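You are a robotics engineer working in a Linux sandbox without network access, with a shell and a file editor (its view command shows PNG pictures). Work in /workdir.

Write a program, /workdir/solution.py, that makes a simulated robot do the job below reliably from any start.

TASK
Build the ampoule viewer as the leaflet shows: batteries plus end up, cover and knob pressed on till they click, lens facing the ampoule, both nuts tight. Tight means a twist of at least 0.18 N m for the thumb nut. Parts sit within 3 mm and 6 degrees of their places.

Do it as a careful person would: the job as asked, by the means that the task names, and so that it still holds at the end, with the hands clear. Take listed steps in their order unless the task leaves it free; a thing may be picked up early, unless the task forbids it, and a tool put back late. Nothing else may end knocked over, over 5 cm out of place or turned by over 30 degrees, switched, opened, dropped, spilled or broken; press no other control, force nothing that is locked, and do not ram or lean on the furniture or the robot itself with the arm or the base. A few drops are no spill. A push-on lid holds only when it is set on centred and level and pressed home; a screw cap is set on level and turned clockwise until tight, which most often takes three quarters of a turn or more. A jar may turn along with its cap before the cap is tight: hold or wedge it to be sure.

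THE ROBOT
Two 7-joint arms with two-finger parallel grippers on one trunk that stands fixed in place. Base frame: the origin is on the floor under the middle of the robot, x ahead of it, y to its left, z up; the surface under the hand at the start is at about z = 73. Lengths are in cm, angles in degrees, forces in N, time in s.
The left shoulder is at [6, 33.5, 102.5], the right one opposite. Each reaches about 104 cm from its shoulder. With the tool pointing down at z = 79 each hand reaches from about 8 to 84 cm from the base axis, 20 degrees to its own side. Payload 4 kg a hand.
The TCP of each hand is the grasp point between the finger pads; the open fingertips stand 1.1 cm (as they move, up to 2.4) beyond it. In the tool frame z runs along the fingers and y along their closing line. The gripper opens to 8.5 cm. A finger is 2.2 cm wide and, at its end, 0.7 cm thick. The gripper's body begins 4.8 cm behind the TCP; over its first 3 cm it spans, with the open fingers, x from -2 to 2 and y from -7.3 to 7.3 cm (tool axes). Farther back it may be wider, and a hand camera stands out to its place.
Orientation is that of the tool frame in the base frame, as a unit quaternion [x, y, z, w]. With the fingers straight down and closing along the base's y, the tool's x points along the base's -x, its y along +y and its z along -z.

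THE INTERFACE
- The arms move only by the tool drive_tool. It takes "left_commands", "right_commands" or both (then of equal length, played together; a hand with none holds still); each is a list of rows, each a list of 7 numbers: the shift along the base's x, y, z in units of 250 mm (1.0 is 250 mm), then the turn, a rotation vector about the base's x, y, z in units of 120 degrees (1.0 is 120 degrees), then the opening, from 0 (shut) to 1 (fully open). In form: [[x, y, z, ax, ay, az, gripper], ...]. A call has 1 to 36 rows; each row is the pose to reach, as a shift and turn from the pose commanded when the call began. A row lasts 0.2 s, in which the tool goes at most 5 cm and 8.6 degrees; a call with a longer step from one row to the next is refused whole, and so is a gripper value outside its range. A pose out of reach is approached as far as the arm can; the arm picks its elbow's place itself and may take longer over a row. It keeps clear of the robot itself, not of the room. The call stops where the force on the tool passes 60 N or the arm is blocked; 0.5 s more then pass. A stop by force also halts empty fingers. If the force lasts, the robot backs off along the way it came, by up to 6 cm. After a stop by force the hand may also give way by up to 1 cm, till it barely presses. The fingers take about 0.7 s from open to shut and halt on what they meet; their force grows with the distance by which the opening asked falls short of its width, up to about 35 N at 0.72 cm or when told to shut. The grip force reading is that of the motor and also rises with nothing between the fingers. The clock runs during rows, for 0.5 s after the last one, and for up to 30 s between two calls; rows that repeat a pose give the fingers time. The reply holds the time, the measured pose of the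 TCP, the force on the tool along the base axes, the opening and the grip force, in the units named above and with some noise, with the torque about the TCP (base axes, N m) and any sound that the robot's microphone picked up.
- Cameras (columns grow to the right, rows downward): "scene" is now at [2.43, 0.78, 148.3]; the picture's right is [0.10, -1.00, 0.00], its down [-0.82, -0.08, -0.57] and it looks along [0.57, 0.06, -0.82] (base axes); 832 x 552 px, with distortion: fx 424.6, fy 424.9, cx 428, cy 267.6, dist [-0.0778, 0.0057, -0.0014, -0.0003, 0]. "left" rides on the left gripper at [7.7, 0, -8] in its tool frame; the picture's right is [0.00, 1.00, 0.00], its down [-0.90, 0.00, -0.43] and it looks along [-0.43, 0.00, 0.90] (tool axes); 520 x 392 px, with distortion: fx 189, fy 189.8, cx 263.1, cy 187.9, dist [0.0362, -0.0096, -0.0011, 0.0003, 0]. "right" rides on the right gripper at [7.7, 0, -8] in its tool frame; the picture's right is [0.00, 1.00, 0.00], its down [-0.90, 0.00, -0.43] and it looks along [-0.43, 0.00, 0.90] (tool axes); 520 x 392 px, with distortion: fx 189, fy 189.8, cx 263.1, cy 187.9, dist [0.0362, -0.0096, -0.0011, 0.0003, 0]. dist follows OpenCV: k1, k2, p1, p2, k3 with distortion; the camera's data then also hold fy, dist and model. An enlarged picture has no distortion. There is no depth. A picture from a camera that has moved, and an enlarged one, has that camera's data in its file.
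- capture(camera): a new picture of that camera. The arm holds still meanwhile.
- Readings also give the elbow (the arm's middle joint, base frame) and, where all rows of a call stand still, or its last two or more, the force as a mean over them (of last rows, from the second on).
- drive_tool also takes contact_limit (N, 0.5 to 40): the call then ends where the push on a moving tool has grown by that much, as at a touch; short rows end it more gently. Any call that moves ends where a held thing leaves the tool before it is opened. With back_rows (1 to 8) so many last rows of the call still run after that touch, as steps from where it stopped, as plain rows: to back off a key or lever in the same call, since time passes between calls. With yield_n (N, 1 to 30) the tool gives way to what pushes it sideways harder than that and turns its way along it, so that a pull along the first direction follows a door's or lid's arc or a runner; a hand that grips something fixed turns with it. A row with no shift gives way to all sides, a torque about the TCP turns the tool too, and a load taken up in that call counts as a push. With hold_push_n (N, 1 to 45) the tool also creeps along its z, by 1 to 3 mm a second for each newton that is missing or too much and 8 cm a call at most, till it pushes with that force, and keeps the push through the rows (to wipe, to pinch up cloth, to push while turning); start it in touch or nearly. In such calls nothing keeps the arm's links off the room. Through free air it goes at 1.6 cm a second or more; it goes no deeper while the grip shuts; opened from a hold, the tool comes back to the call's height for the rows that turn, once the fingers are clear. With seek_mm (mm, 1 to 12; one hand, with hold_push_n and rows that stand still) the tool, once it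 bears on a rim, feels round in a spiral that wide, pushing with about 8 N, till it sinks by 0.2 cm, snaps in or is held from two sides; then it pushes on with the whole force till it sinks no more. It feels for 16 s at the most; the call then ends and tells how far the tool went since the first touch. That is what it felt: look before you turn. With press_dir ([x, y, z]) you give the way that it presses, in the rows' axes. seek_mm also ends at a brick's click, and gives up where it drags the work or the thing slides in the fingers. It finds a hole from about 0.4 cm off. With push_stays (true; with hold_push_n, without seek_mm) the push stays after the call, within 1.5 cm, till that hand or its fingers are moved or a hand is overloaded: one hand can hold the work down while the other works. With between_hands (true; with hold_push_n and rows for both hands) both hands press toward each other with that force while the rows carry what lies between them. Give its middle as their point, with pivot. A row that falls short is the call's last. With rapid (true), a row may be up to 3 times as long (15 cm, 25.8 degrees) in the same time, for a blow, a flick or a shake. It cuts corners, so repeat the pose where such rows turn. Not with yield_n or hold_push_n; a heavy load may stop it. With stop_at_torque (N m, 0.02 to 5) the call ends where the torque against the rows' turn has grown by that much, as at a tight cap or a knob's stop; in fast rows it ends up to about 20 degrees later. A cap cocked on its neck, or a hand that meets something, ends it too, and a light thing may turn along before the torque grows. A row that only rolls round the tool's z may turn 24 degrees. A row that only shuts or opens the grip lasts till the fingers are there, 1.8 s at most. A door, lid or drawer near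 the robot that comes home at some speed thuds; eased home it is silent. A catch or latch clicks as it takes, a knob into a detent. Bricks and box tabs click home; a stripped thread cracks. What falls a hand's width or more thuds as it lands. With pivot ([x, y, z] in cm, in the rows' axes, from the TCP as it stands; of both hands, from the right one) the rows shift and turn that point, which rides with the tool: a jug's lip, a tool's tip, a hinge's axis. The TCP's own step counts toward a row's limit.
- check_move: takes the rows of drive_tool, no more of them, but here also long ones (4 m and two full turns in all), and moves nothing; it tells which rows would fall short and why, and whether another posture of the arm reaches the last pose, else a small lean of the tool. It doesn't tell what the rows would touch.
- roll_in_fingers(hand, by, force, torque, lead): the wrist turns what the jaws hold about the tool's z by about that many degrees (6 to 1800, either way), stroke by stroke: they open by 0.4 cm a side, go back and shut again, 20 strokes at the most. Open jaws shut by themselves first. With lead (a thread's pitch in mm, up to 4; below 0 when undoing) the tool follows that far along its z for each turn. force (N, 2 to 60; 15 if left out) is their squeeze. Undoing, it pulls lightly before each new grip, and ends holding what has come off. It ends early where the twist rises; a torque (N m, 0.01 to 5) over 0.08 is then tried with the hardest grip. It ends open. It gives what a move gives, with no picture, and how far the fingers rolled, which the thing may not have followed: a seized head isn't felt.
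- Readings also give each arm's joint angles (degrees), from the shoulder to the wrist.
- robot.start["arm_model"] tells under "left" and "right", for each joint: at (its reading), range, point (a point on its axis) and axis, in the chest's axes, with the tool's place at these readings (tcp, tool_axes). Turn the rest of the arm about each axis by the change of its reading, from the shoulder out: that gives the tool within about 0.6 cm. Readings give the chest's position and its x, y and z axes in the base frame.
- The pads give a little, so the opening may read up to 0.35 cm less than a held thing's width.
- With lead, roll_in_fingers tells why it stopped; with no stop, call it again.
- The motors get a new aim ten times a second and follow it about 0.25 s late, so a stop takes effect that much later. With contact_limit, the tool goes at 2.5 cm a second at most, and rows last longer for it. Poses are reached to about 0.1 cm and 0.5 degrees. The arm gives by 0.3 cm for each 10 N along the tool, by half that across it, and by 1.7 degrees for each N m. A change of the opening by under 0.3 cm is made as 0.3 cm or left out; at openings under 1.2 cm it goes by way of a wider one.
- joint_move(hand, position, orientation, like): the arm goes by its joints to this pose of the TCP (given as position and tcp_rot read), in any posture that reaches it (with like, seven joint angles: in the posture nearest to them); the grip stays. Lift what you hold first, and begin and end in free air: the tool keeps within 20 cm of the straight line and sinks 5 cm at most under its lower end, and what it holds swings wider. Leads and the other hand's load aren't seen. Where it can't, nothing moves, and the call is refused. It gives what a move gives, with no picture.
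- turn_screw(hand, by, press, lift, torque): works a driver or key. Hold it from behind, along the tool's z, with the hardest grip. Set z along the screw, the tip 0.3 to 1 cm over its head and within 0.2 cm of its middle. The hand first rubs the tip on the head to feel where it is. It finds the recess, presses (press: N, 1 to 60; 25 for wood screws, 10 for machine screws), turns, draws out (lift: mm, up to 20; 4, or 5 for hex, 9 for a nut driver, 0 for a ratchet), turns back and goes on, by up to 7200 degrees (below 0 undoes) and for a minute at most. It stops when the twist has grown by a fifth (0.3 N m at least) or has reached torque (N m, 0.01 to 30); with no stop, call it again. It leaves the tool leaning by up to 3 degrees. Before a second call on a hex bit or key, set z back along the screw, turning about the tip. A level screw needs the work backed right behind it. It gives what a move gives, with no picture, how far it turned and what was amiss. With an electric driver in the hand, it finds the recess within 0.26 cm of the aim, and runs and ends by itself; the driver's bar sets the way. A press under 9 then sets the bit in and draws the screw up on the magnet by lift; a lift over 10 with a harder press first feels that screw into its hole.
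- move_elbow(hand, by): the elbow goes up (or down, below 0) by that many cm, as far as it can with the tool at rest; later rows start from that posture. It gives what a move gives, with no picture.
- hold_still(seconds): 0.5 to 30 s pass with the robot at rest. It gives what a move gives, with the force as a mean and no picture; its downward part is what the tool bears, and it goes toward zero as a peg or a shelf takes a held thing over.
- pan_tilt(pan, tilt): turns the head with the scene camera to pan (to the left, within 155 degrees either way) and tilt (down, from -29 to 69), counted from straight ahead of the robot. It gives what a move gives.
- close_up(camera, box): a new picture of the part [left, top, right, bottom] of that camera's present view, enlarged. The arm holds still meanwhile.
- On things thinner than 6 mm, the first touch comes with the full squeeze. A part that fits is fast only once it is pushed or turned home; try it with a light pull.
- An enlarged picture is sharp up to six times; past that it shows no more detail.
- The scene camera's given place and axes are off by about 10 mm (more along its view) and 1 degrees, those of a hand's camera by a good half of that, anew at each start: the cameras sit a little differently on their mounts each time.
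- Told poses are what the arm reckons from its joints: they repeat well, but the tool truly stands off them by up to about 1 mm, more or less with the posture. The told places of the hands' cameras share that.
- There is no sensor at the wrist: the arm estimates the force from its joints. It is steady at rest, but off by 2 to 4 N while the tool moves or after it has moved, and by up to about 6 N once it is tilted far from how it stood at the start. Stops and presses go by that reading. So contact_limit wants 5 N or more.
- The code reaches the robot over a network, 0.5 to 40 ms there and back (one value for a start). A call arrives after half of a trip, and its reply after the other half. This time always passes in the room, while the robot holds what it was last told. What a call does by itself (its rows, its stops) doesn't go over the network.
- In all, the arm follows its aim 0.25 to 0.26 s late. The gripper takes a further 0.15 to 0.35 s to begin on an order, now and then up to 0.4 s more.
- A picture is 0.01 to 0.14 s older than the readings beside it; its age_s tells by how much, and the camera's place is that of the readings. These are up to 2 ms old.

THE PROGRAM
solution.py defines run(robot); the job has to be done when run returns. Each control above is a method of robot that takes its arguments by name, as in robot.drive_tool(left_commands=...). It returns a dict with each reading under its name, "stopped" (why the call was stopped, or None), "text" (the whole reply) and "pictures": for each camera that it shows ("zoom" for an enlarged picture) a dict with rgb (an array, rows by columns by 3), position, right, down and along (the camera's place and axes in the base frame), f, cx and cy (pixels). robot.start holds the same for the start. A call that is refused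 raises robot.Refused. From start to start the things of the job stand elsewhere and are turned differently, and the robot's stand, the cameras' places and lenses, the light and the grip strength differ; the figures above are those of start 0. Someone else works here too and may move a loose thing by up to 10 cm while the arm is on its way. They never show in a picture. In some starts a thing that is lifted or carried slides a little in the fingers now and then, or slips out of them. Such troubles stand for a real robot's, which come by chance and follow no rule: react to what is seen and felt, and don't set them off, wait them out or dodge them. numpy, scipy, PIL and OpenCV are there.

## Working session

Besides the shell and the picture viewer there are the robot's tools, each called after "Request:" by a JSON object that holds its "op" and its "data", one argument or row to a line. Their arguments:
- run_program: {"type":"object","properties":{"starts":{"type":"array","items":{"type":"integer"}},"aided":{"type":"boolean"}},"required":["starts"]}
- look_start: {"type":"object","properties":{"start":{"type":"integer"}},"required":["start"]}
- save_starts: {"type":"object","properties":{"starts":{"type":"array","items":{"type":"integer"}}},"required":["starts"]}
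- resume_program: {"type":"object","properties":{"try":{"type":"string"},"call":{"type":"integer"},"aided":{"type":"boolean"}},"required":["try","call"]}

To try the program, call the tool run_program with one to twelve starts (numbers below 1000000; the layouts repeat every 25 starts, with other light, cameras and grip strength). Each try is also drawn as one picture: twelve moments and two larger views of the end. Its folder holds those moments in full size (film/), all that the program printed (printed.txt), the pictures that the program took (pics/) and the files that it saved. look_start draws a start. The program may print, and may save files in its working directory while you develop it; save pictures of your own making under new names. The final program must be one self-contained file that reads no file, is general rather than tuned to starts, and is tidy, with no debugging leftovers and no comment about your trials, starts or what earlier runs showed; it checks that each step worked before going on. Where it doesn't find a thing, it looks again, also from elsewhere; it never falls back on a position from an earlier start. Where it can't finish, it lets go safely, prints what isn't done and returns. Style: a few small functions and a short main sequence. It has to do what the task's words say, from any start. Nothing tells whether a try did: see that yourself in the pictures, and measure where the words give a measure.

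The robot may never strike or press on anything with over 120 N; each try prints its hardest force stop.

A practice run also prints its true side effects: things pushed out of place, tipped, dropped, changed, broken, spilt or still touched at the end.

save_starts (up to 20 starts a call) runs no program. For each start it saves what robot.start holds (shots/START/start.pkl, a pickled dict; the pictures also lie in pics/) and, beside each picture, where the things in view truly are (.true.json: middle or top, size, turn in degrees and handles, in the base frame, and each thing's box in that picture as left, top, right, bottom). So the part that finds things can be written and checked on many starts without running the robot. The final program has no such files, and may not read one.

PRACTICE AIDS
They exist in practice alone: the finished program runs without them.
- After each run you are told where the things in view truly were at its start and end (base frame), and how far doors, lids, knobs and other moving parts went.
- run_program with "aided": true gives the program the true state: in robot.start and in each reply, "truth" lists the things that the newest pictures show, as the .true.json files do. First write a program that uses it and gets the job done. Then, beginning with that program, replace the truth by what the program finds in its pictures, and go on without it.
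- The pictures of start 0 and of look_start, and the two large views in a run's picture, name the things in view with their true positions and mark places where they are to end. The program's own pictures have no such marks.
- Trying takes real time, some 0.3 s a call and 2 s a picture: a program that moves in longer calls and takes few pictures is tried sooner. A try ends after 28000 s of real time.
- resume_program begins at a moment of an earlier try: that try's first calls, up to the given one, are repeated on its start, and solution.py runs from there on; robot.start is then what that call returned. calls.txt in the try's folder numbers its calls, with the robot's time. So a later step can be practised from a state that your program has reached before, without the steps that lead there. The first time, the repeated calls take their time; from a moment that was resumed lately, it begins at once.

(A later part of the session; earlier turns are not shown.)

```bash
cd /workdir; cat src/g_job.py hook.py build.py dev.py l.sh k.py t10.py; ls runs runs/* | head -80
```

```text
# ---------------------------------------------------------------- taking and setting

HOVER = 6.0     # above the grip, where the hand looks at a part before it takes it
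LEANS = (0, 10, -10, 20, -20, 30)

# A part's frame on the base; how far above that it is clear of what takes it; the push that seats it.
Step = namedtuple('Step', 'name seat entry push')
STEPS = [
    Step('post', frame(0, -PITCH, -0.4, 90), 13.8, 8),
    Step('post', frame(0, 0, -0.4, 90), 12.7, 8),
    Step('post', frame(0, PITCH, -0.4, 90), 13.8, 8),
    Step('black panel', frame(0, PITCH / 2, 0, 90), 10.9, 8),
    Step('white panel', frame(0, -PITCH / 2, 0, 90), 10.9, 8),
    Step('battery', frame(-9, 10.3, 0.3), 3.3, 8),
    Step('battery', frame(-9, 7.3, 0.3), 3.3, 8),
    Step('knob', frame(-9, -9.5, 0.2), 1.1, 30),
    Step('cover', frame(-9, 8.8, 2.8, 90), 2.6, 30),
    Step('stalk', frame(-9.8, 0, 0), 1.15, 8),
    Step('cup', frame(-5.2, 0, 0), 0.7, 8),
    Step('ampoule', frame(-5.2, 0, 0.9), 2.0, 6),
    Step('lens', frame(-9.8, 0, 3.0, 90), 1.1, 8),
    Step('bar', frame(-0.7, 0, 10.9, -90), 2.5, 8),
    Step('nut', frame(0, PITCH, 12.5), 0.9, 8),
    Step('nut', frame(0, -PITCH, 12.5), 0.9, 8),
]


def ready(bench, arm):
    for other in bench.arms:
        if other is not arm:
            other.park()


def inspect(bench, arm, thing):
    """Find a thing again from close by, and measure it."""
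    others = bench.obstacles(but=thing)
    view = arm.look(corners(placed(thing.kind.shape, thing.pose), 2))
    found = search(view, thing.name, bench.places(*thing.place[:2], 2.5, 0.25), others, 2, bool(thing.stand))
    lean = 2 * bool(thing.stand and thing.name != 'post')
    for option in (thing, *found):
        was = option.pose  #DBG
        option.pose = fit([view], thing.kind.shape, option.pose, [0.2, 0.2, 0.03, lean, lean, 3 * bool(thing.kind.period)],
                          0.3, others + placed(thing.stand, option.pose))
        option.rating = rate(view, option, others) * (1.25 if option is thing else 1)
        LOG('inspect', thing.name, SHOW(was), '->', SHOW(option.pose), option.rating)  #DBG
    best = max(thing, *found, thing, key=lambda option: option.rating)
    thing.pose = best.pose
    KEEP(view, thing.shape, 'inspect ' + thing.name)  #DBG
    if best.rating < 0.15:
        bench.loose.remove(thing)
        raise Trouble(f'the {thing.name} is no longer where it was seen')


def take(bench, thing, hold):
    arm, T = hold.arm, hold.pick @ hold.grasp
    arm.asked = hold.width + PLAY
    arm.go(frame(z=HOVER - 1) @ T, frame(z=3.5) @ T)
    if arm.feel(T, 8) > 0.3:
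        raise Trouble(f'the fingers met something at the {thing.name}')
    arm.grip(max(hold.width - (0.4 if thing.name == 'ampoule' else 0.9), 0))
    if not -0.45 < arm.opening - hold.width < 0.3:
        raise Trouble(f'the fingers missed the {thing.name}')
    arm.held = inv(arm.pose) @ hold.pick
    arm.held[:3, :3], arm.held[1, 3] = inv(hold.grasp)[:3, :3], 0
    arm.load = placed(thing.kind.shape, arm.held)
    bench.loose.remove(thing)
    bench.racks += placed(thing.stand, thing.pose)
    thing.stand = []
    arm.go(frame(z=3) @ arm.pose, pace=1)


def sight(bench, arm, thing, goal, entry):
    """From above a goal on the base: where the held part sits in the hand, and where the base is."""
    part = placed(thing.kind.shape, arm.pose @ arm.held)
    view = arm.look(np.vstack([corners(part, 0.7), apply(arm.base @ goal, grid(2, 2) + [0, 0, max(entry - 6, 0)])]))
    others = bench.obstacles()
    T = fit([view], arm.load, arm.pose, [0.1, 0.03, 0.2, 0.7, 3, 0.7], 0.35, others)
    slid = inv(arm.pose) @ T
    arm.held = slid @ arm.held
    arm.load = placed(thing.kind.shape, arm.held)
    thing.pose = arm.pose @ arm.held
    base = fit([view], BASE, arm.base, [0.15, 0.15, 0.04, 0.05, 0.05, 0.1], 0.25, thing.shape + solids(bench.fitted))
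    LOG('sight', thing.name, 'slid', SHOW(slid), 'base', SHOW(inv(arm.base) @ base), 'edges', edge_score(view, thing.shape, np.zeros((1, 3)), 0.04, others)[0])  #DBG
    KEEP(view, thing.shape + placed(BASE, base), 'sight ' + thing.name)  #DBG
    return base


def insert(bench, arm, thing, step, goal):
    def at(height):
        return frame(z=height) @ base @ goal @ inv(arm.held)

    base = arm.base
    arm.travel(at(step.entry + 0.8))
    base = sight(bench, arm, thing, goal, step.entry)
    arm.go(at(step.entry + 0.3), pace=0.5)
    base = sight(bench, arm, thing, goal, step.entry)
    arm.go(at(step.entry + 0.25), pace=0.5)
    LOG('aim error', SHOW(inv(base @ goal) @ arm.pose @ arm.held))  #DBG
    short = arm.feel(at(-0.6), 8)
    LOG('stopped at', SHOW(inv(base @ goal) @ arm.pose @ arm.held))  #DBG
    if short > 1.2 or step.push > 10:
        arm.drive([arm.pose] * 5, hold_push_n=step.push, press_dir=[0, 0, -1], **({'seek_mm': 3} if short > step.entry + 0.3 else {}))
        LOG('pushed to', SHOW(inv(base @ goal) @ arm.pose @ arm.held))  #DBG
        if short > 3: arm.feel(at(-0.6), 8); LOG('stopped at', SHOW(inv(base @ goal) @ arm.pose @ arm.held))  #DBG
    if step.name == 'nut':
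        arm.read(bench.robot.roll_in_fingers(hand=arm.name, by=1800, force=15, torque=0.3, lead=1.0))
        LOG('rolled to', SHOW(inv(base @ goal) @ arm.pose @ arm.held))  #DBG
    thing.pose = arm.pose @ arm.held


def release(arm, hold):
    arm.grip(hold.width + 1)
    arm.load = []
    arm.go(frame(z=4.5) @ arm.pose, pace=1.5)


def fetch(bench, thing, hold):
    arm = hold.arm
    LOG('plan', thing.name, arm.name, 'cost', hold.cost, 'w', hold.width, SHOW(hold.pick @ hold.grasp), SHOW(hold.put @ hold.grasp))  #DBG
    ready(bench, arm)
    arm.asked = hold.width + PLAY
    arm.travel(frame(z=HOVER) @ hold.pick @ hold.grasp)
    inspect(bench, arm, thing)
    pick = min((thing.pose @ frame(yaw=turn) for turn in range(0, 360, thing.kind.period or 1)),
               key=lambda T: norm(step_of(inv(T) @ hold.pick)[3:]))
    take(bench, thing, hold._replace(pick=pick))


def free_spots(bench, thing, yaw):
    """Frames on the bare table before the base at which a thing would stand clear, the best first."""
    view, middle = bench.overview(), bench.base.place - [22, 0, PLATE - TABLE]
    points = np.vstack([skin(piece, 1.5) for piece in placed(thing.kind.shape[:1], frame(yaw=yaw))]) * [1, 1, 0]
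    spots = grid(10, 2) * [1, 2.5, 1] + middle
    bare = colour_score(view, grid(3, 1), np.full(49, 'table'), spots)
    room = np.min([distance(piece, spots[:, None] + points + [0, 0, 1]).min(1) for piece in bench.obstacles(but=thing)], 0)
    merit = np.minimum(room, 7) * bare - 0.08 * norm(spots - middle)
    return [frame(*spots[k], yaw) for k in np.argsort(-merit)[:6] if room[k] > 2]


def set_aside(bench, thing, yaw=0):
    """Move a thing to a free spot that both arms reach."""
    holds = (plan(bench, thing, spot, 2, LEANS, bench.arms) for spot in free_spots(bench, thing, yaw))
    hold = next(filter(None, holds), None)
    if not hold:
        raise Trouble(f'no hand can take the {thing.name}')
    fetch(bench, thing, hold)
    arm = hold.arm
    arm.travel(frame(z=2) @ hold.put @ inv(arm.held))
    arm.feel(frame(z=-0.3) @ hold.put @ inv(arm.held), 6)
    release(arm, hold)
    thing.pose = hold.put
    bench.loose.append(thing)


def install(bench, step):
    if not any(thing.name == step.name for thing in bench.loose):
        bench.survey()
    for thing in [thing for thing in bench.loose if thing.place[2] > PLATE - 0.3]:
        set_aside(bench, thing)
    things = [thing for thing in bench.loose if thing.name == step.name]
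    if not things:
        raise Trouble(f'no {step.name} is to be seen')
    leans = (0,) if step.name == 'nut' else LEANS
    options = [(plan(bench, thing, bench.base.pose @ step.seat, step.entry + 1, leans, bench.arms), thing) for thing in things]
    hold, thing = min(options, key=lambda option: option[0].cost if option[0] else np.inf)
    if not hold:
        set_aside(bench, thing, yaw_of(bench.base.pose @ step.seat))
        hold = plan(bench, thing, bench.base.pose @ step.seat, step.entry + 1, leans, bench.arms)
    fetch(bench, thing, hold)
    arm = hold.arm
    goal = inv(bench.base.pose) @ hold.put
    insert(bench, arm, thing, step, goal)
    release(arm, hold)
    others = bench.obstacles()
    view = arm.look(corners(thing.shape, 1))
    thing.pose = fit([view], thing.kind.shape, thing.pose, [0.03, 0.03, 0.2, 0.5, 0.5, 3 * bool(thing.kind.period)], 0.3, others)
    LOG('SEATED', step.name, SHOW(inv(arm.base @ goal) @ thing.pose), 'rate', rate(view, thing, others))  #DBG
    KEEP(view, thing.shape, 'seated ' + thing.name)  #DBG
    bench.fitted.append(thing)


def run(robot):
    bench = Bench(robot)
    bench.find_base()
    bench.calibrate()
    bench.survey()
    for step in STEPS:
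        for attempt in range(2):
            try:
                install(bench, step)
                break
            except Trouble as trouble:
                LOG('TROUBLE', trouble)  #DBG
                for arm in bench.arms:
                    if arm.load:
                        arm.grip(arm.opening + 2)
                        arm.load = []
                bench.survey()
        if step.name == 'white panel':
            bench.survey()
    bench.overview()
    bench.close_view(corners(bench.base.shape, 2))


import time as _time, pickle as _pickle, traceback as _tb
np.set_printoptions(precision=3, suppress=True, linewidth=200)
_N = [0]
def LOG(*a):
    with open('log.txt', 'a') as f:
        print(f'[{_N[0]}]', *[round(float(x), 3) if isinstance(x, (float, np.floating)) else x for x in a], file=f)
def SHOW(T):
    e = Rotation.from_matrix(T[:3, :3]).as_euler('ZYX', degrees=True)
    return '(%.2f %.2f %.2f | %.1f %.1f %.1f)' % (*T[:3, 3], *e)
_K = [0]
def KEEP(view, shape, text):
    im = np.ascontiguousarray(view.rgb.astype(np.uint8)[:, :, ::-1])
    P, D = outline(shape, view.eye, 7 / view.scale(shape[0].at[:3, 3]), view.blockers)
    for u in view.project(P):
        if abs(u).max() < 5000: cv2.circle(im, tuple(np.round(u * 16).astype(int).tolist()), 10, (255, 0, 255), -1, cv2.LINE_AA, 4)
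    cv2.putText(im, f'{_N[0]} {text}', (3, 16), 0, .6, (0, 0, 255), 2, cv2.LINE_AA)
    cv2.imwrite(f'k{_N[0]:03d}_{text.replace(" ", "_")}.jpg', im)
    _pickle.dump(dict(told=view.told, pose=view.pose, f=view.f, centre=view.centre, rgb=view.rgb.astype(np.uint8), table=view.table, blockers=[tuple(p) for p in view.blockers], shape=[tuple(p) for p in shape]), open(f'k{_N[0]:03d}.pkl', 'wb'))
class _Spy:
    def __init__(s, r): s._r = r; s.start = r.start; s.Refused = r.Refused; s.truth = r.start.get('truth')
    def __getattr__(s, n):
        def f(**k):
            t = _time.time(); r = getattr(s._r, n)(**k); _N[0] += 1
            if 'truth' in r: s.truth = r['truth']
            if n not in ('close_up', 'capture'):
                h = k.get('hand') or ('left' if 'left_commands' in k else 'right')
                rows = k.get(h + '_commands')
                std = ('time_s', 'left', 'right', 'chest', 'head')
                extra = ' / '.join(l for l in r.get('text', '').split('\n') if not l.startswith(std))
                LOG('  .', n[:5], h[0], {a: b for a, b in k.items() if 'commands' not in a and a != 'hand'} or '', f'{len(rows)}r' if rows else '', 't', r.get('time_s'), r.get(h + '_position'), 'F', r.get(h + '_wrist_force'), 'w', r.get(h + '_width'), r.get(h + '_finger_force'), 'j7', r.get(h + '_joint angles', [0])[-1], r.get('stopped') or '', extra)
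            return r
        return f
_run = run
def run(robot):
    t = _time.time()
    try:
        _run(_Spy(robot))
    except Exception:
        LOG(_tb.format_exc()[-700:])
    finally:
        LOG('real time', _time.time() - t, 'cpu', _time.process_time())
import glob,sys
src=''.join(open(f).read() for f in sorted(glob.glob('/workdir/src/*.py')))
if sys.argv[1:]==['final']:
    src=''.join(l for l in src.splitlines(True) if '#DBG' not in l)
else:
    src+=''.join(open(f).read() for f in sys.argv[1:])+open('/workdir/hook.py').read()
open('/workdir/solution.py','w').write(src)
compile(src,'solution.py','exec')
import json,glob,os,sys,pickle,time
import numpy as np, cv2
np.set_printoptions(precision=3,suppress=True,linewidth=200)
exec(compile(''.join(open(f).read() for f in sorted(glob.glob('/workdir/src/*.py'))),'/workdir/all_src.py','exec'))
open('/workdir/all_src.py','w').write(''.join(open(f).read() for f in sorted(glob.glob('/workdir/src/*.py'))))
def pic(path):
    p=json.load(open(path[:-4]+'.json')); p['rgb']=cv2.imread(path)[:,:,::-1].copy(); return p
def rp(run,n):
    return pic(glob.glob(f'/workdir/runs/{run:03d}_*/pics/{n:03d}_*.png')[0])
def draw(view,shapes,up=1,others=(),gap=None):
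    im=cv2.resize(view.rgb.astype(np.uint8),None,fx=up,fy=up,interpolation=cv2.INTER_CUBIC)
    for sh in shapes:
        P,D=outline(sh,view.eye,gap or 6/up/view.scale(sh[0].at[:3,3]),[*view.blockers,*others])
        for u in (view.project(P)+.5)*up-.5:
            if abs(u).max()<5000: cv2.circle(im,tuple(np.round(u*16).astype(int).tolist()),12,(255,0,255),-1,cv2.LINE_AA,4)
    return im
def sheet(ims,out,cols=3,scale=1):
    h=max(i.shape[0] for i in ims);w=max(i.shape[1] for i in ims)
    M=np.zeros((h*((len(ims)+cols-1)//cols),w*cols,3),np.uint8)
    for k,i in enumerate(ims): M[k//cols*h:k//cols*h+i.shape[0],k%cols*w:k%cols*w+i.shape[1]]=i
    if scale!=1: M=cv2.resize(M,None,fx=scale,fy=scale,interpolation=cv2.INTER_AREA)
    cv2.imwrite(out,M[:,:,::-1])
def label(im,t):
    im=np.ascontiguousarray(im); cv2.putText(im,t,(3,14),0,.5,(255,0,0),1,cv2.LINE_AA); return im
def ortho(view,z,x0,x1,y0,y1,k=40,T=np.eye(4)):
    X,Y=np.meshgrid(np.arange(x1,x0,-1/k),np.arange(y1,y0,-1/k),indexing='ij')
    return sample(view.rgb,view.project(apply(T,np.stack([X,Y,0*X+z],-1)))).astype(np.uint8)
def dimfit(views,make,dims,T,free,spreads,reach=.15,fix_spreads=None,pose_sd=0,iters=8,others=()):
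    """fit dimensions too; views may get own small shifts (pose_sd) grouped by place"""
    dims=dict(dims);K=len(free)
    groups={}
    for v in views: groups.setdefault(tuple(np.round(v.told[:3,3]/2)),[]).append(v)
    G=list(groups.values());N=12+K+6*len(G)
    fix=inv(views[0].told)@views[0].pose; own=np.zeros((len(G),6)); told={id(v):v.told.copy() for v in views}
    d2r=np.array([1,1,1]+[np.pi/180]*3)
    sig=np.r_[np.array(spreads)*d2r,(np.zeros(6) if fix_spreads is None else np.array(fix_spreads)*d2r),[.3]*K,np.tile([pose_sd]*3+[pose_sd/60]*3,len(G))]
    st=np.maximum(sig,1e-6)**-2;T0=T.copy()
    for span in [*np.geomspace(reach,.05,iters),.05,.05]:
        H=np.diag(st);b=-st*np.r_[step_of(inv(T0)@T),step_of(fix)*(fix_spreads is not None),np.zeros(K),own.ravel()]
        sh=placed(make(dims),T);pert=[placed(make({**dims,k:dims[k]+.001}),T) for k in free];res=[]
        for gi,g in enumerate(G):
          for v in g:
            for i,pc in enumerate(sh):
                if not pc.drawn: continue
                P,L,e,w=edge_gaps(v,[pc],span,placed([q._replace(half=q.half-[.06,.06,.06]) for j,q in enumerate(sh) if j!=i],np.eye(4))+list(others))
                if not len(P): continue
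                loc=apply(inv(pc.at),P)/np.maximum(pc.half,1e-9)*(pc.half>0)
                J=np.zeros((len(P),N));J[:,:6]=rows_for(T,P,L);J[:,6:12]=-rows_for(v.pose,P,L)
                for k in range(K):
                    q=pert[k][i];J[:,12+k]=((apply(q.at,loc*q.half)-P)*L).sum(1)/.001
                J[:,12+K+6*gi:18+K+6*gi]=J[:,6:12]
                H+=.25*(J.T*w)@J;b+=.25*(J.T*w)@e;res.append(np.c_[e,w])
        s=np.linalg.solve(H,b);T=T@nudge(s[:6])
        if fix_spreads is not None: fix=fix@nudge(s[6:12])
        for k,n in enumerate(free): dims[n]+=s[12+k]
        own+=s[12+K:].reshape(-1,6)
        for gi,g in enumerate(G):
            for v in g: v.mount(fix@nudge(own[gi]))
    r=np.vstack(res);sd=np.sqrt(np.diag(np.linalg.inv(H)))
    print('rms px',np.sqrt((r[:,0]**2*r[:,1]).sum()/r[:,1].sum()).round(3),'mean w',r[:,1].mean().round(2))
    print({n:(round(dims[n],3),round(sd[12+k],3)) for k,n in enumerate(free)}.__repr__().replace('np.float64','').replace('((','(').replace('), (',' ±').replace('))',')'))
    return dims,T,fix,own
def handeye(V,shape,T):
    from scipy.optimize import least_squares
    seen=[]
    for v in V:
        t=snap(v,shape,T,3,(-2,0,2)); t=fit([v],shape,t,[1,1,.7,1,1,2],.8); seen.append(v.back@t)
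    def res(x):
        return np.concatenate([step_of(inv(T@frame(*x[6:8],0,x[8]))@v.told@nudge(x[:6])@s)*[1,1,1,15,15,15] for v,s in zip(V,seen)]+[x[:6]*[.05,.05,.05,3,3,3]])
    r=least_squares(res,np.zeros(9),loss='soft_l1',f_scale=.1);x=r.x
    for v in V: v.mount(nudge(x[:6]))
    return T@frame(*x[6:8],0,x[8])
NAMES={'dimmer knob':'knob','thumb nut':'nut','white panel':'white panel','lamp bar':'bar','spinner cup':'cup','test ampoule':'ampoule','grooved post':'post','battery cover':'cover','lens stalk':'stalk','black panel':'black panel','battery':'battery','magnifying lens':'lens','parts holder':'holder'}
def truth(s):
    out=[]
    for f in sorted(glob.glob(f'/workdir/shots/{s}/pics/*.true.json')):
        for t in json.load(open(f))['things']:
            T=frame(*t['centre'][:2],t['foot_top_z'][0],t['yaw']);n=NAMES[t['name']]
            if n in KINDS and not any(n==m and norm((T-U)[:3,3])<.3 for m,U in out): out.append((n,T))
    return out
def pics(d):
    d=glob.glob('/workdir/runs/'+d)[0]
    return [f for f in sorted(glob.glob(d+'/pics/*.png'),key=lambda f:int(f.split('/')[-1].split('_')[0])) if '/000_' not in f]
def data(s):
    L=pics(f'00[78]_start{s}'); return [pic(f) for f in L]
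def startpic(s,cam): return pic(glob.glob(f'/workdir/runs/00[78]_start{s}/pics/000_{cam}.png')[0])
def SHOW(T):
    e = Rotation.from_matrix(T[:3, :3]).as_euler('ZYX', degrees=True)
    return '(%.2f %.2f %.2f | %.1f %.1f %.1f)' % (*T[:3, 3], *e)
def LOG(*a): print(*a)
def crop(view,shapes,size=150,margin=1.0):
    px=view.project(corners(shapes[0],margin));c=(px.min(0)+px.max(0))/2;h=(px.max(0)-px.min(0)).max()/2
    v=View.__new__(View);v.__dict__.update(view.__dict__);k=size/2/h
    v.rgb=cv2.warpAffine(view.rgb,np.array([[k,0,size/2-k*c[0]],[0,k,size/2-k*c[1]]]),(size,size),flags=cv2.INTER_CUBIC).clip(0,255)
    v.f=view.f*k;v.centre=(view.centre-c)*k+size/2;v.size=np.array([size,size]);return draw(v,shapes)
def kept(run,n):
    d=pickle.load(open(glob.glob(f'/workdir/runs/{run}*/k{n:03d}.pkl')[0],'rb'));T=d['told']
    v=View(dict(right=T[:3,0],down=T[:3,1],along=T[:3,2],position=T[:3,3],f=d['f'],cx=d['centre'][0],cy=d['centre'][1],rgb=d['rgb']),inv(T)@d['pose'],d['table'],4)
    v.blockers=[Piece(*p) for p in d['blockers']];return v,[Piece(*p) for p in d['shape']]
#!/bin/bash
# l.sh run [all]: the log without (or with) the robot's calls
for f in /workdir/runs/$1*/log.txt; do echo "== $f"; if [ -z "$2" ]; then grep -v "  \. " $f | cut -c1-${W:-230}; else cut -c1-${W:-260} $f; fi; done
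import sys,glob,cv2,numpy as np
# usage: k.py run cols scale pattern...   montage of kept pictures
d=glob.glob('/workdir/runs/'+sys.argv[1]+'*')[0];cols=int(sys.argv[2]);sc=float(sys.argv[3])
fs=sorted({f for p in sys.argv[4:] for f in glob.glob(f'{d}/**/k*{p}*.jpg',recursive=True)})
ims=[cv2.resize(cv2.imread(f),(int(520*sc),int(392*sc)),interpolation=cv2.INTER_AREA) for f in fs];h,w=ims[0].shape[:2]
M=np.zeros((h*((len(ims)+cols-1)//cols),w*cols,3),np.uint8)
for k,i in enumerate(ims): M[k//cols*h:k//cols*h+h,k%cols*w:k%cols*w+w]=i
cv2.imwrite('/workdir/m1.png',M);print(len(ims))
exec(open('/workdir/dev.py').read())
stats,fixes=pickle.load(open('/workdir/stats.pkl','rb'));B=pickle.load(open('bases.pkl','rb'));z=np.zeros((1,3))
for s in [0,2,3,4,5,6,7,8,9,10]:
    P=data(s);tab=table_colour(P[0]);w=View(P[0],table=tab)
    b=max([th for y in (-15,20) for th in search(w,'base',grid(18,.75)+[58,y,73],most=1)],key=lambda t:t.rating).pose
    v=View(P[7],table=tab);o=[]
    for k in (-.04,-.02,0,.02,.04):
        T=frame(*(k*(b[:3,3]+[-4.5,0,0]-v.eye)))@b
        T=fit([v],BASE,T,[1,1,1,1.5,1.5,2],.4);o.append((edge_score(v,placed(BASE,T),z,.04)[0],T))
    T=max(o,key=lambda a:a[0])[1];fix=inv(v.told)@B[s]@inv(v.back@T)
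    v.mount(fix);fit([v],BASE,B[s],np.zeros(6),.1,fix_spreads=[1,1,1.5,1,1,1]);fix=inv(v.told)@v.pose
    a=View(P[0],fix);c=View(P[0],fixes[s]);G=grid(20,20)*[1,2,1]+[55,0,73]
    print(s,np.round([q[0] for q in o],2),'err',norm(a.on_level(c.project(G),73)-G).round(2))
runs:
002_start0
003_start1
004_start1
005_start1
006_start1
007_start0
007_start2
007_start8
008_start10
008_start3
008_start4
008_start5
008_start6
008_start7
008_start8
008_start9
009_start1
010_start1
011_start0
011_start1
011_start4

runs/002_start0:
calls.txt
film
film.png
pics
printed.txt
solution.py

runs/003_start1:
calls.txt
film
film.png
pics
printed.txt
solution.py

runs/004_start1:
calls.txt
film
film.png
pics
printed.txt
solution.py

runs/005_start1:
calls.txt
film
film.png
log.txt
pics
printed.txt
solution.py

runs/006_start1:
calls.txt
film
film.png
grip.pkl
log.txt
pics
printed.txt
solution.py

runs/007_start0:
calls.txt
film
film.png
log.txt
pics
printed.txt
solution.py

runs/007_start2:
calls.txt
film
film.png
log.txt
```

```bash
cd /workdir; W=200 ./l.sh 011_start0 | grep -v "^\[[0-9]*\] plan" | head -150
```

```text
== /workdir/runs/011_start0/log.txt
[10] calib left (0.43 0.07 0.25 | 0.1 0.4 -0.1) (58.92 7.54 74.61 | 0.4 -0.0 -0.0) [0.74, 0.74, 0.8]
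[17] calib right (-0.17 0.16 0.19 | 0.2 0.2 0.4) (58.99 7.55 74.61 | 0.7 -0.1 -0.0) [0.73, 0.76, 0.78]
[18] scene fix (0.57 -0.27 0.33 | -0.7 -0.3 0.4)
[25] survey bar 70.4,44.4,73.0 19 r84; black panel 70.0,16.4,73.8 93 r86; white panel 70.7,3.2,73.8 96 r72; post 50.0,32.2,73.8 103 r67; post 49.8,26.6,73.8 100 r66; block 44.6,-15.6,73.0 111 r78; cov
[28] inspect lens (54.13 9.57 74.60 | -6.1 0.0 0.0) -> (54.10 9.34 74.60 | -16.0 0.0 -0.0) 0.908
[28] inspect lens (54.09 9.28 74.60 | 166.2 0.0 -0.0) -> (54.10 9.33 74.60 | 163.9 -0.0 -0.0) 0.731
[28] inspect lens (55.25 9.01 74.60 | 165.6 0.0 -0.0) -> (55.26 9.00 74.60 | 166.5 0.0 -0.0) 0.482
[39] inspect post (49.90 37.64 73.80 | 105.2 0.0 -0.0) -> (49.95 37.80 73.80 | 110.3 0.0 -0.0) 0.464
[39] inspect post (50.34 37.99 73.80 | 89.8 0.0 -0.0) -> (50.35 38.02 73.77 | 89.2 -0.0 -0.0) 0.615
[39] inspect post (50.34 39.31 73.80 | 85.9 0.0 0.0) -> (50.28 39.30 73.80 | 88.8 0.0 0.0) 0.364
[45] sight post slid (0.06 -0.00 -0.03 | 0.0 -0.1 -0.0) base (-0.08 -0.04 -0.01 | -0.0 -0.0 -0.0) edges 0.649
[47] sight post slid (0.01 -0.00 -0.02 | 0.0 -0.1 -0.0) base (-0.10 -0.06 -0.00 | -0.0 0.0 -0.0) edges 0.653
[48] aim error (0.05 0.03 14.07 | 0.3 -0.2 0.2)
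[49] stopped at (0.00 0.03 0.02 | -0.2 0.2 0.1)
[52] SEATED post (-0.05 0.13 -0.10 | -0.4 0.3 0.1) rate 0.527
[54] inspect post (49.96 32.21 73.80 | 103.0 0.0 0.0) -> (50.08 32.32 73.80 | 94.5 0.0 0.0) 0.611
[54] inspect post (50.10 32.37 73.80 | 90.2 0.0 0.0) -> (50.10 32.41 73.77 | 89.7 0.0 0.0) 0.58
[54] inspect post (50.04 33.77 73.80 | 89.8 -0.0 0.0) -> (50.05 33.74 73.80 | 89.6 -0.0 0.0) 0.413
[60] sight post slid (-0.01 0.02 0.03 | 0.1 -0.1 0.4) base (-0.03 -0.05 -0.00 | -0.0 0.0 -0.0) edges 0.696
[62] sight post slid (-0.01 0.01 0.01 | -0.0 0.0 0.1) base (-0.02 -0.06 -0.01 | -0.0 0.0 -0.0) edges 0.689
[63] aim error (-0.00 0.05 12.89 | -0.2 -0.2 0.4)
[64] stopped at (-0.02 -0.07 -0.02 | -0.2 0.2 -0.2)
[67] SEATED post (-0.08 -0.03 -0.09 | -1.5 0.5 0.0) rate 0.466
[69] inspect post (49.79 26.60 73.80 | 100.0 0.0 0.0) -> (49.83 26.75 73.80 | 94.7 0.0 0.0) 0.732
[69] inspect post (49.87 26.76 73.80 | 92.0 0.0 -0.0) -> (49.87 26.76 73.80 | 92.2 0.0 -0.0) 0.617
[69] inspect post (49.72 25.21 73.80 | 83.0 -0.0 -0.0) -> (49.78 25.19 73.80 | 86.9 -0.0 -0.0) 0.207
[75] sight post slid (0.05 -0.00 0.00 | 0.1 -0.2 -0.1) base (0.08 -0.05 -0.00 | -0.0 0.0 -0.0) edges 0.725
[77] sight post slid (0.01 -0.00 -0.02 | 0.1 -0.1 -0.0) base (0.06 -0.07 -0.00 | -0.0 0.0 -0.0) edges 0.752
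[78] aim error (0.09 -0.02 14.07 | -0.2 -0.3 0.0)
[79] stopped at (0.06 0.00 0.02 | 0.1 0.0 0.0)
[82] SEATED post (-0.00 -0.06 -0.09 | -0.8 0.2 0.1) rate 0.513
[84] inspect black panel (70.04 16.37 73.80 | 93.3 0.0 0.0) -> (70.09 16.29 73.80 | 94.1 -0.6 -0.9) 0.802
[84] inspect black panel (69.88 16.22 73.80 | 93.1 0.0 -0.0) -> (69.95 16.22 73.80 | 93.2 -0.2 -0.4) 0.717
[90] sight black panel slid (-0.06 -0.00 -0.04 | -0.2 0.4 -0.1) base (0.04 -0.04 0.00 | -0.0 0.0 0.0) edges 0.88
[92] sight black panel slid (-0.07 0.00 -0.04 | -0.0 0.6 0.1) base (0.02 -0.03 -0.00 | -0.0 -0.0 -0.0) edges 0.889
[93] aim error (0.04 -0.03 11.13 | -0.4 -0.2 -0.4)
[94] stopped at (0.04 0.00 0.02 | 0.2 -0.0 0.3)
[97] SEATED black panel (0.01 -0.04 0.12 | 0.2 -0.0 0.2) rate 0.82
[99] inspect white panel (70.74 3.17 73.80 | 96.3 -0.0 0.0) -> (70.52 3.12 73.80 | 97.2 -0.3 0.7) 0.651
[99] inspect white panel (70.68 2.02 73.80 | 90.5 -0.0 -0.0) -> (70.71 2.00 73.80 | 91.2 -0.2 -0.5) 0.341
[105] sight white panel slid (0.02 -0.00 0.06 | -0.4 -0.5 -0.0) base (-0.05 -0.04 0.01 | -0.0 0.0 -0.0) edges 0.703
[107] sight white panel slid (-0.01 0.00 0.04 | -0.1 0.1 -0.0) base (-0.08 -0.02 0.01 | -0.0 0.0 -0.0) edges 0.673
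[108] aim error (-0.04 -0.03 11.06 | -0.1 -0.0 0.1)
[109] stopped at (0.08 0.01 -0.21 | -0.1 -0.3 -0.0)
[112] SEATED white panel (0.06 0.09 -0.24 | -0.2 -0.3 -0.0) rate 0.729
[120] survey bar 70.4,44.4,73.0 19 r92; block 44.6,-15.6,73.0 111 r78; cover 62.0,-19.0,73.0 78 r99; battery 65.9,29.2,73.0 0 r73; battery 35.6,32.0,73.0 0 r69; cup 38.3,3.0,73.0 0 r89; nut 57.1,-9.3,
[122] inspect battery (65.94 29.24 73.00 | 0.0 -0.0 -0.0) -> (66.05 29.15 72.98 | 0.0 -0.0 0.0) 0.658
[122] inspect battery (66.05 29.15 73.00 | 0.0 -0.0 0.0) -> (66.07 29.16 72.96 | -0.0 0.0 0.0) 0.57
[128] sight battery slid (-0.13 -0.01 0.10 | -0.0 -0.0 -0.1) base (0.08 0.09 0.02 | -0.0 0.0 -0.0) edges 0.821
[130] sight battery slid (-0.04 -0.01 0.02 | 0.0 0.4 -0.1) base (0.06 0.09 0.02 | 0.0 0.0 -0.0) edges 0.78
[131] aim error (0.02 -0.03 3.53 | 0.1 0.2 -0.0)
[132] stopped at (0.05 0.01 -0.28 | -0.2 -0.2 0.1)
[135] SEATED battery (0.15 0.00 -0.26 | -0.2 -0.6 -0.0) rate 0.521
[137] inspect battery (35.57 31.99 73.00 | 0.0 -0.0 -0.0) -> (35.72 32.21 72.96 | 0.0 -0.0 0.0) 0.747
[137] inspect battery (35.75 32.20 73.00 | -0.0 0.0 0.0) -> (35.75 32.22 72.96 | -0.0 0.0 0.0) 0.621
[143] sight battery slid (-0.18 0.01 0.11 | -0.0 0.9 0.3) base (0.03 0.08 0.02 | -0.0 0.0 -0.0) edges 0.85
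[145] sight battery slid (-0.01 0.00 0.01 | -0.0 0.1 0.0) base (0.02 0.06 0.02 | -0.0 0.0 -0.0) edges 0.847
[146] aim error (-0.01 -0.01 3.58 | -0.1 0.1 -0.0)
[147] stopped at (0.10 0.01 -0.26 | 0.0 -0.2 0.0)
[150] SEATED battery (0.22 -0.03 -0.44 | -0.0 1.5 0.2) rate 0.711
[153] inspect knob (68.15 -24.59 73.00 | 0.0 0.0 0.0) -> (67.79 -24.73 73.00 | 0.0 -0.0 -0.0) 1.122
[153] inspect knob (67.78 -24.73 73.00 | -0.0 0.0 -0.0) -> (67.78 -24.73 73.00 | -0.0 0.0 -0.0) 0.898
[159] sight knob slid (-0.05 0.05 0.13 | -0.0 -2.0 -0.2) base (-0.06 0.11 -0.00 | 0.0 -0.0 0.0) edges 0.864
[161] sight knob slid (-0.01 0.01 0.00 | 0.0 0.1 0.2) base (-0.06 0.11 0.01 | -0.0 -0.0 0.0) edges 0.87
[162] aim error (0.01 0.02 1.41 | 0.0 0.0 -0.1)
[163] stopped at (0.03 0.02 -0.01 | 0.0 0.0 -0.1)
[164] pushed to (-0.01 0.01 -0.67 | 0.1 -0.0 0.1)
[166] TROUBLE the right arm was held up on its way
[174] survey bar 70.4,44.4,73.0 19 r92; block 44.6,-15.6,73.0 111 r78; cover 62.0,-19.0,73.0 78 r99; cup 38.3,3.0,73.0 0 r89; nut 57.1,-9.3,73.0 0 r92; nut 76.1,-7.5,73.0 0 r81; ampoule 47.0,-21.2,73.
[181] survey bar 70.4,44.4,73.0 19 r92; block 44.6,-15.6,73.0 111 r78; cover 62.0,-19.0,73.0 78 r99; cup 38.3,3.0,73.0 0 r90; nut 57.1,-9.3,73.0 0 r91; nut 76.1,-7.5,73.0 0 r81; ampoule 47.0,-21.2,73.
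[181] TROUBLE no knob is to be seen
[188] survey bar 70.4,44.4,73.0 19 r92; block 44.6,-15.6,73.0 111 r78; cover 62.0,-19.0,73.0 78 r99; cup 38.3,3.0,73.0 0 r90; nut 57.1,-9.3,73.0 0 r91; nut 76.1,-7.5,73.0 0 r81; ampoule 47.0,-21.2,73.
[190] inspect cover (62.04 -18.95 73.00 | 78.8 0.0 -0.0) -> (61.69 -19.06 73.00 | 78.9 -0.0 -0.0) 1.132
[190] inspect cover (61.69 -19.05 73.00 | 78.9 -0.0 -0.0) -> (61.69 -19.06 73.00 | 78.9 -0.0 -0.0) 0.906
[190] inspect cover (64.64 -21.10 73.00 | 13.1 0.0 0.0) -> (64.70 -21.09 73.00 | 12.1 0.0 0.0) 0.021
[196] sight cover slid (-0.04 0.05 -0.02 | -0.4 0.8 -0.2) base (0.12 -0.05 0.00 | -0.0 0.0 0.0) edges 0.86
[198] sight cover slid (-0.01 0.00 0.00 | -0.0 -0.0 0.1) base (0.14 0.10 -0.00 | -0.0 -0.0 -0.0) edges 0.837
[199] aim error (0.02 -0.02 2.86 | -0.1 -0.1 -0.2)
[200] stopped at (0.02 0.05 0.17 | -0.1 -0.1 0.1)
[201] pushed to (0.08 0.03 -0.02 | -0.1 0.1 0.1)
[203] TROUBLE the right arm was held up on its way
[211] survey bar 70.4,44.4,73.0 19 r92; block 44.6,-15.6,73.0 111 r78; cup 38.3,3.0,73.0 0 r89; nut 57.1,-9.3,73.0 0 r91; nut 76.1,-7.5,73.0 0 r81; ampoule 47.0,-21.3,73.4 0 r66; lens 36.9,12.5,73.0 8
[218] survey bar 70.4,44.4,73.0 19 r92; block 44.6,-15.6,73.0 111 r78; cup 38.3,3.0,73.0 0 r89; nut 57.1,-9.3,73.0 0 r91; nut 76.1,-7.5,73.0 0 r81; ampoule 47.0,-21.2,73.4 0 r65; lens 36.9,12.5,73.0 7
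[218] TROUBLE no cover is to be seen
[225] survey bar 70.4,44.4,73.0 19 r92; block 44.6,-15.6,73.0 111 r78; cup 38.3,3.0,73.0 0 r89; nut 57.1,-9.3,73.0 0 r91; nut 76.1,-7.5,73.0 0 r80; ampoule 47.0,-21.2,73.4 0 r66; lens 36.6,12.5,73.0 8
[227] inspect stalk (62.23 -25.17 73.00 | -0.0 0.0 -0.0) -> (62.18 -25.23 73.00 | -0.0 0.0 0.0) 0.282
[227] inspect stalk (61.88 -25.23 73.00 | -0.0 -0.0 0.0) -> (61.88 -25.23 73.00 | -0.0 -0.0 0.0) 0.576
[227] inspect stalk (59.81 -27.39 73.00 | 0.0 -0.0 -0.0) -> (59.80 -27.39 73.00 | 0.0 -0.0 -0.0) 0.003
[233] sight stalk slid (-0.05 0.06 0.05 | 0.0 -0.5 -0.2) base (0.05 0.16 -0.03 | 0.0 -0.0 -0.0) edges 0.81
[235] sight stalk slid (-0.01 0.01 0.01 | 0.0 0.1 0.0) base (0.06 0.08 -0.01 | -0.0 0.0 0.0) edges 0.824
[236] aim error (-0.09 -0.02 1.52 | -0.3 0.2 0.0)
[237] stopped at (0.05 0.04 -0.06 | 0.3 -0.3 -0.2)
[240] SEATED stalk (-0.01 0.10 -0.06 | 0.2 -0.5 0.2) rate 0.654
[242] inspect cup (38.30 3.01 73.00 | 0.0 0.0 -0.0) -> (38.28 3.29 72.99 | -0.0 -0.0 -0.0) 1.108
[242] inspect cup (38.27 3.29 73.00 | -0.0 -0.0 -0.0) -> (38.27 3.29 72.99 | -0.0 -0.0 -0.0) 0.887
[242] inspect cup (37.51 4.44 73.00 | -0.0 -0.0 -0.0) -> (37.54 4.44 73.00 | -0.0 -0.0 -0.0) 0.185
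[248] sight cup slid (-0.11 0.06 0.04 | -0.0 0.7 0.0) base (0.00 0.00 0.00 | 0.0 0.0 0.0) edges 0.796
[250] sight cup slid (-0.00 0.01 0.00 | -0.0 -0.0 0.2) base (0.00 0.00 0.00 | 0.0 0.0 0.0) edges 0.782
[251] aim error (0.01 -0.00 0.96 | -0.0 -0.1 0.1)
[252] stopped at (0.01 0.07 0.43 | -0.0 0.0 0.2)
[255] SEATED cup (-0.02 0.14 0.03 | -0.0 -0.2 -0.3) rate 0.879
[257] inspect ampoule (46.98 -21.24 73.40 | -0.0 -0.0 -0.0) -> (47.01 -21.28 73.40 | -0.0 0.1 -0.1) 0.375
[257] inspect ampoule (46.61 -21.04 73.40 | 0.0 0.0 0.0) -> (46.67 -21.06 73.40 | 0.0 -1.3 -0.6) 0.63
[257] inspect ampoule (45.14 -20.55 73.40 | 0.0 -0.0 0.0) -> (45.21 -20.48 73.40 | -0.0 -0.7 0.6) 0.094
[263] sight ampoule slid (0.11 0.09 -0.03 | -0.0 0.2 0.7) base (0.00 0.00 0.00 | 0.0 0.0 0.0) edges 0.732
[265] sight ampoule slid (0.01 0.00 -0.01 | 0.0 -0.2 0.0) base (0.00 0.00 0.00 | 0.0 0.0 0.0) edges 0.743
[266] aim error (-0.03 -0.01 2.27 | 0.2 -0.1 -0.1)
[267] stopped at (-0.01 0.08 0.22 | -0.0 -0.2 0.0)
[270] SEATED ampoule (0.01 0.07 0.25 | -0.0 -0.2 -0.1) rate 0.556
[273] inspect lens (36.62 12.46 73.00 | 8.1 0.0 0.0) -> (36.64 12.52 73.00 | 2.7 0.0 -0.0) 0.783
[273] inspect lens (36.98 12.56 73.00 | 0.7 -0.0 0.0) -> (36.98 12.56 73.00 | 0.7 0.0 0.0) 0.849
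[273] inspect lens (38.56 12.58 73.00 | 1.8 -0.0 0.0) -> (38.53 12.58 73.00 | 1.8 -0.0 0.0) 0.486
[279] sight lens slid (-0.01 -0.00 -0.09 | 0.0 0.1 0.2) base (-0.02 0.06 0.00 | 0.0 -0.0 0.0) edges 0.75
[281] sight lens slid (0.01 -0.01 -0.01 | 0.0 -0.1 -0.1) base (-0.04 0.06 -0.00 | 0.0 -0.0 0.0) edges 0.741
[282] aim error (0.01 -0.08 1.31 | -0.4 -0.2 -0.4)
[283] stopped at (-0.02 0.01 -0.15 | 0.1 -0.0 0.3)
[286] SEATED lens (0.04 0.04 -0.11 | 0.8 0.2 0.1) rate 0.846
[288] inspect bar (70.37 44.44 73.00 | 19.9 0.0 0.0) -> (70.57 44.13 73.00 | 19.5 -0.0 0.0) 1.073
[288] inspect bar (70.57 44.12 73.00 | 19.4 -0.0 0.0) -> (70.57 44.12 73.00 | 19.4 -0.0 0.0) 0.861
[294] sight bar slid (-0.02 -0.00 -0.01 | -0.1 0.1 0.0) base (-0.04 -0.02 0.00 | -0.0 0.0 -0.0) edges 0.842
[296] sight bar slid (-0.01 0.00 0.00 | -0.0 -0.0 -0.0) base (-0.01 -0.03 0.00 | -0.0 0.0 -0.0) edges 0.866
[297] aim error (-0.04 -0.00 2.74 | -0.1 0.1 -0.4)
[298] stopped at (-0.01 0.05 -0.08 | -0.1 0.2 0.0)
[301] SEATED bar (0.02 0.01 -0.10 | -0.1 -0.1 0.2) rate 0.718
[305] inspect nut (57.06 -9.27 73.00 | 0.0 0.0 0.0) -> (56.76 -9.20 72.99 | 0.0 0.0 0.0) 1.163
[305] inspect nut (56.76 -9.21 73.00 | 0.0 0.0 0.0) -> (56.76 -9.20 72.99 | 0.0 0.0 0.0) 0.931
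[305] inspect nut (56.69 -10.73 73.00 | 0.0 0.0 -0.0) -> (56.72 -10.71 73.00 | 0.0 0.0 -0.0) 0.195
[315] inspect nut (36.99 7.55 73.01 | 45.7 0.0 0.0) -> (37.01 7.48 73.00 | 45.7 0.0 -0.0) 1.121
[315] inspect nut (37.01 7.49 73.00 | 0.0 0.0 -0.0) -> (37.01 7.49 72.99 | 0.0 0.0 -0.0) 0.898
[315] inspect nut (37.04 9.02 73.00 | 0.0 -0.0 -0.0) -> (37.05 9.02 73.00 | 0.0 -0.0 -0.0) 0.062
[321] sight nut slid (-0.15 -0.00 0.13 | -0.0 -0.7 0.0) base (0.00 0.00 0.00 | -0.0 0.0 0.0) edges 0.975
[323] sight nut slid (-0.00 -0.00 0.00 | 0.0 0.1 -0.1) base (0.00 0.00 0.00 | -0.0 0.0 0.0) edges 0.966
[324] aim error (0.01 -0.01 1.14 | -0.1 0.3 -0.2)
[325] stopped at (0.16 -0.11 0.39 | -0.0 -0.3 -0.1)
[326] rolled to (-0.08 -0.18 0.17 | -119.9 -0.1 0.1)
[329] SEATED nut (-0.03 -0.18 0.25 | -119.9 -1.4 0.2) rate 0.467
[333] inspect nut (76.11 -7.51 73.00 | 0.0 -0.0 0.0) -> (75.97 -7.63 72.99 | 0.0 0.0 -0.0) 1.037
[333] inspect nut (75.96 -7.63 73.00 | 0.0 0.0 -0.0) -> (75.96 -7.63 72.99 | 0.0 0.0 -0.0) 0.83
[333] inspect nut (77.56 -7.49 73.00 | 0.0 -0.0 0.0) -> (77.68 -7.48 73.01 | -0.0 -0.0 0.0) 0.102
[343] inspect nut (36.99 7.55 73.01 | -44.3 0.0 0.0) -> (37.09 7.61 73.00 | -44.3 0.0 -0.0) 1.154
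[343] inspect nut (37.09 7.61 73.00 | 0.0 -0.0 0.0) -> (37.10 7.60 72.99 | 0.0 -0.0 0.0) 0.923
[343] inspect nut (35.95 8.65 73.00 | 0.0 0.0 -0.0) -> (35.95 8.66 73.00 | 0.0 0.0 -0.0) 0.088
[349] sight nut slid (-0.07 0.07 0.09 | 0.0 -0.5 0.3) base (0.00 0.00 0.00 | 0.0 0.0 0.0) edges 0.959
[351] sight nut slid (0.01 0.01 -0.02 | -0.0 0.2 0.4) base (0.00 0.00 0.00 | 0.0 0.0 0.0) edges 0.936
[352] aim error (-0.04 0.08 1.11 | 0.0 0.4 0.2)
[353] stopped at (0.09 -0.06 0.39 | -0.1 -0.1 -0.0)
[354] rolled to (-0.03 -0.10 0.20 | 90.2 -1.1 -1.6)
[357] SEATED nut (-0.04 -0.10 0.25 | 90.2 -2.0 -1.4) rate 0.36
[361] real time 1445.395 cpu 317.109
```

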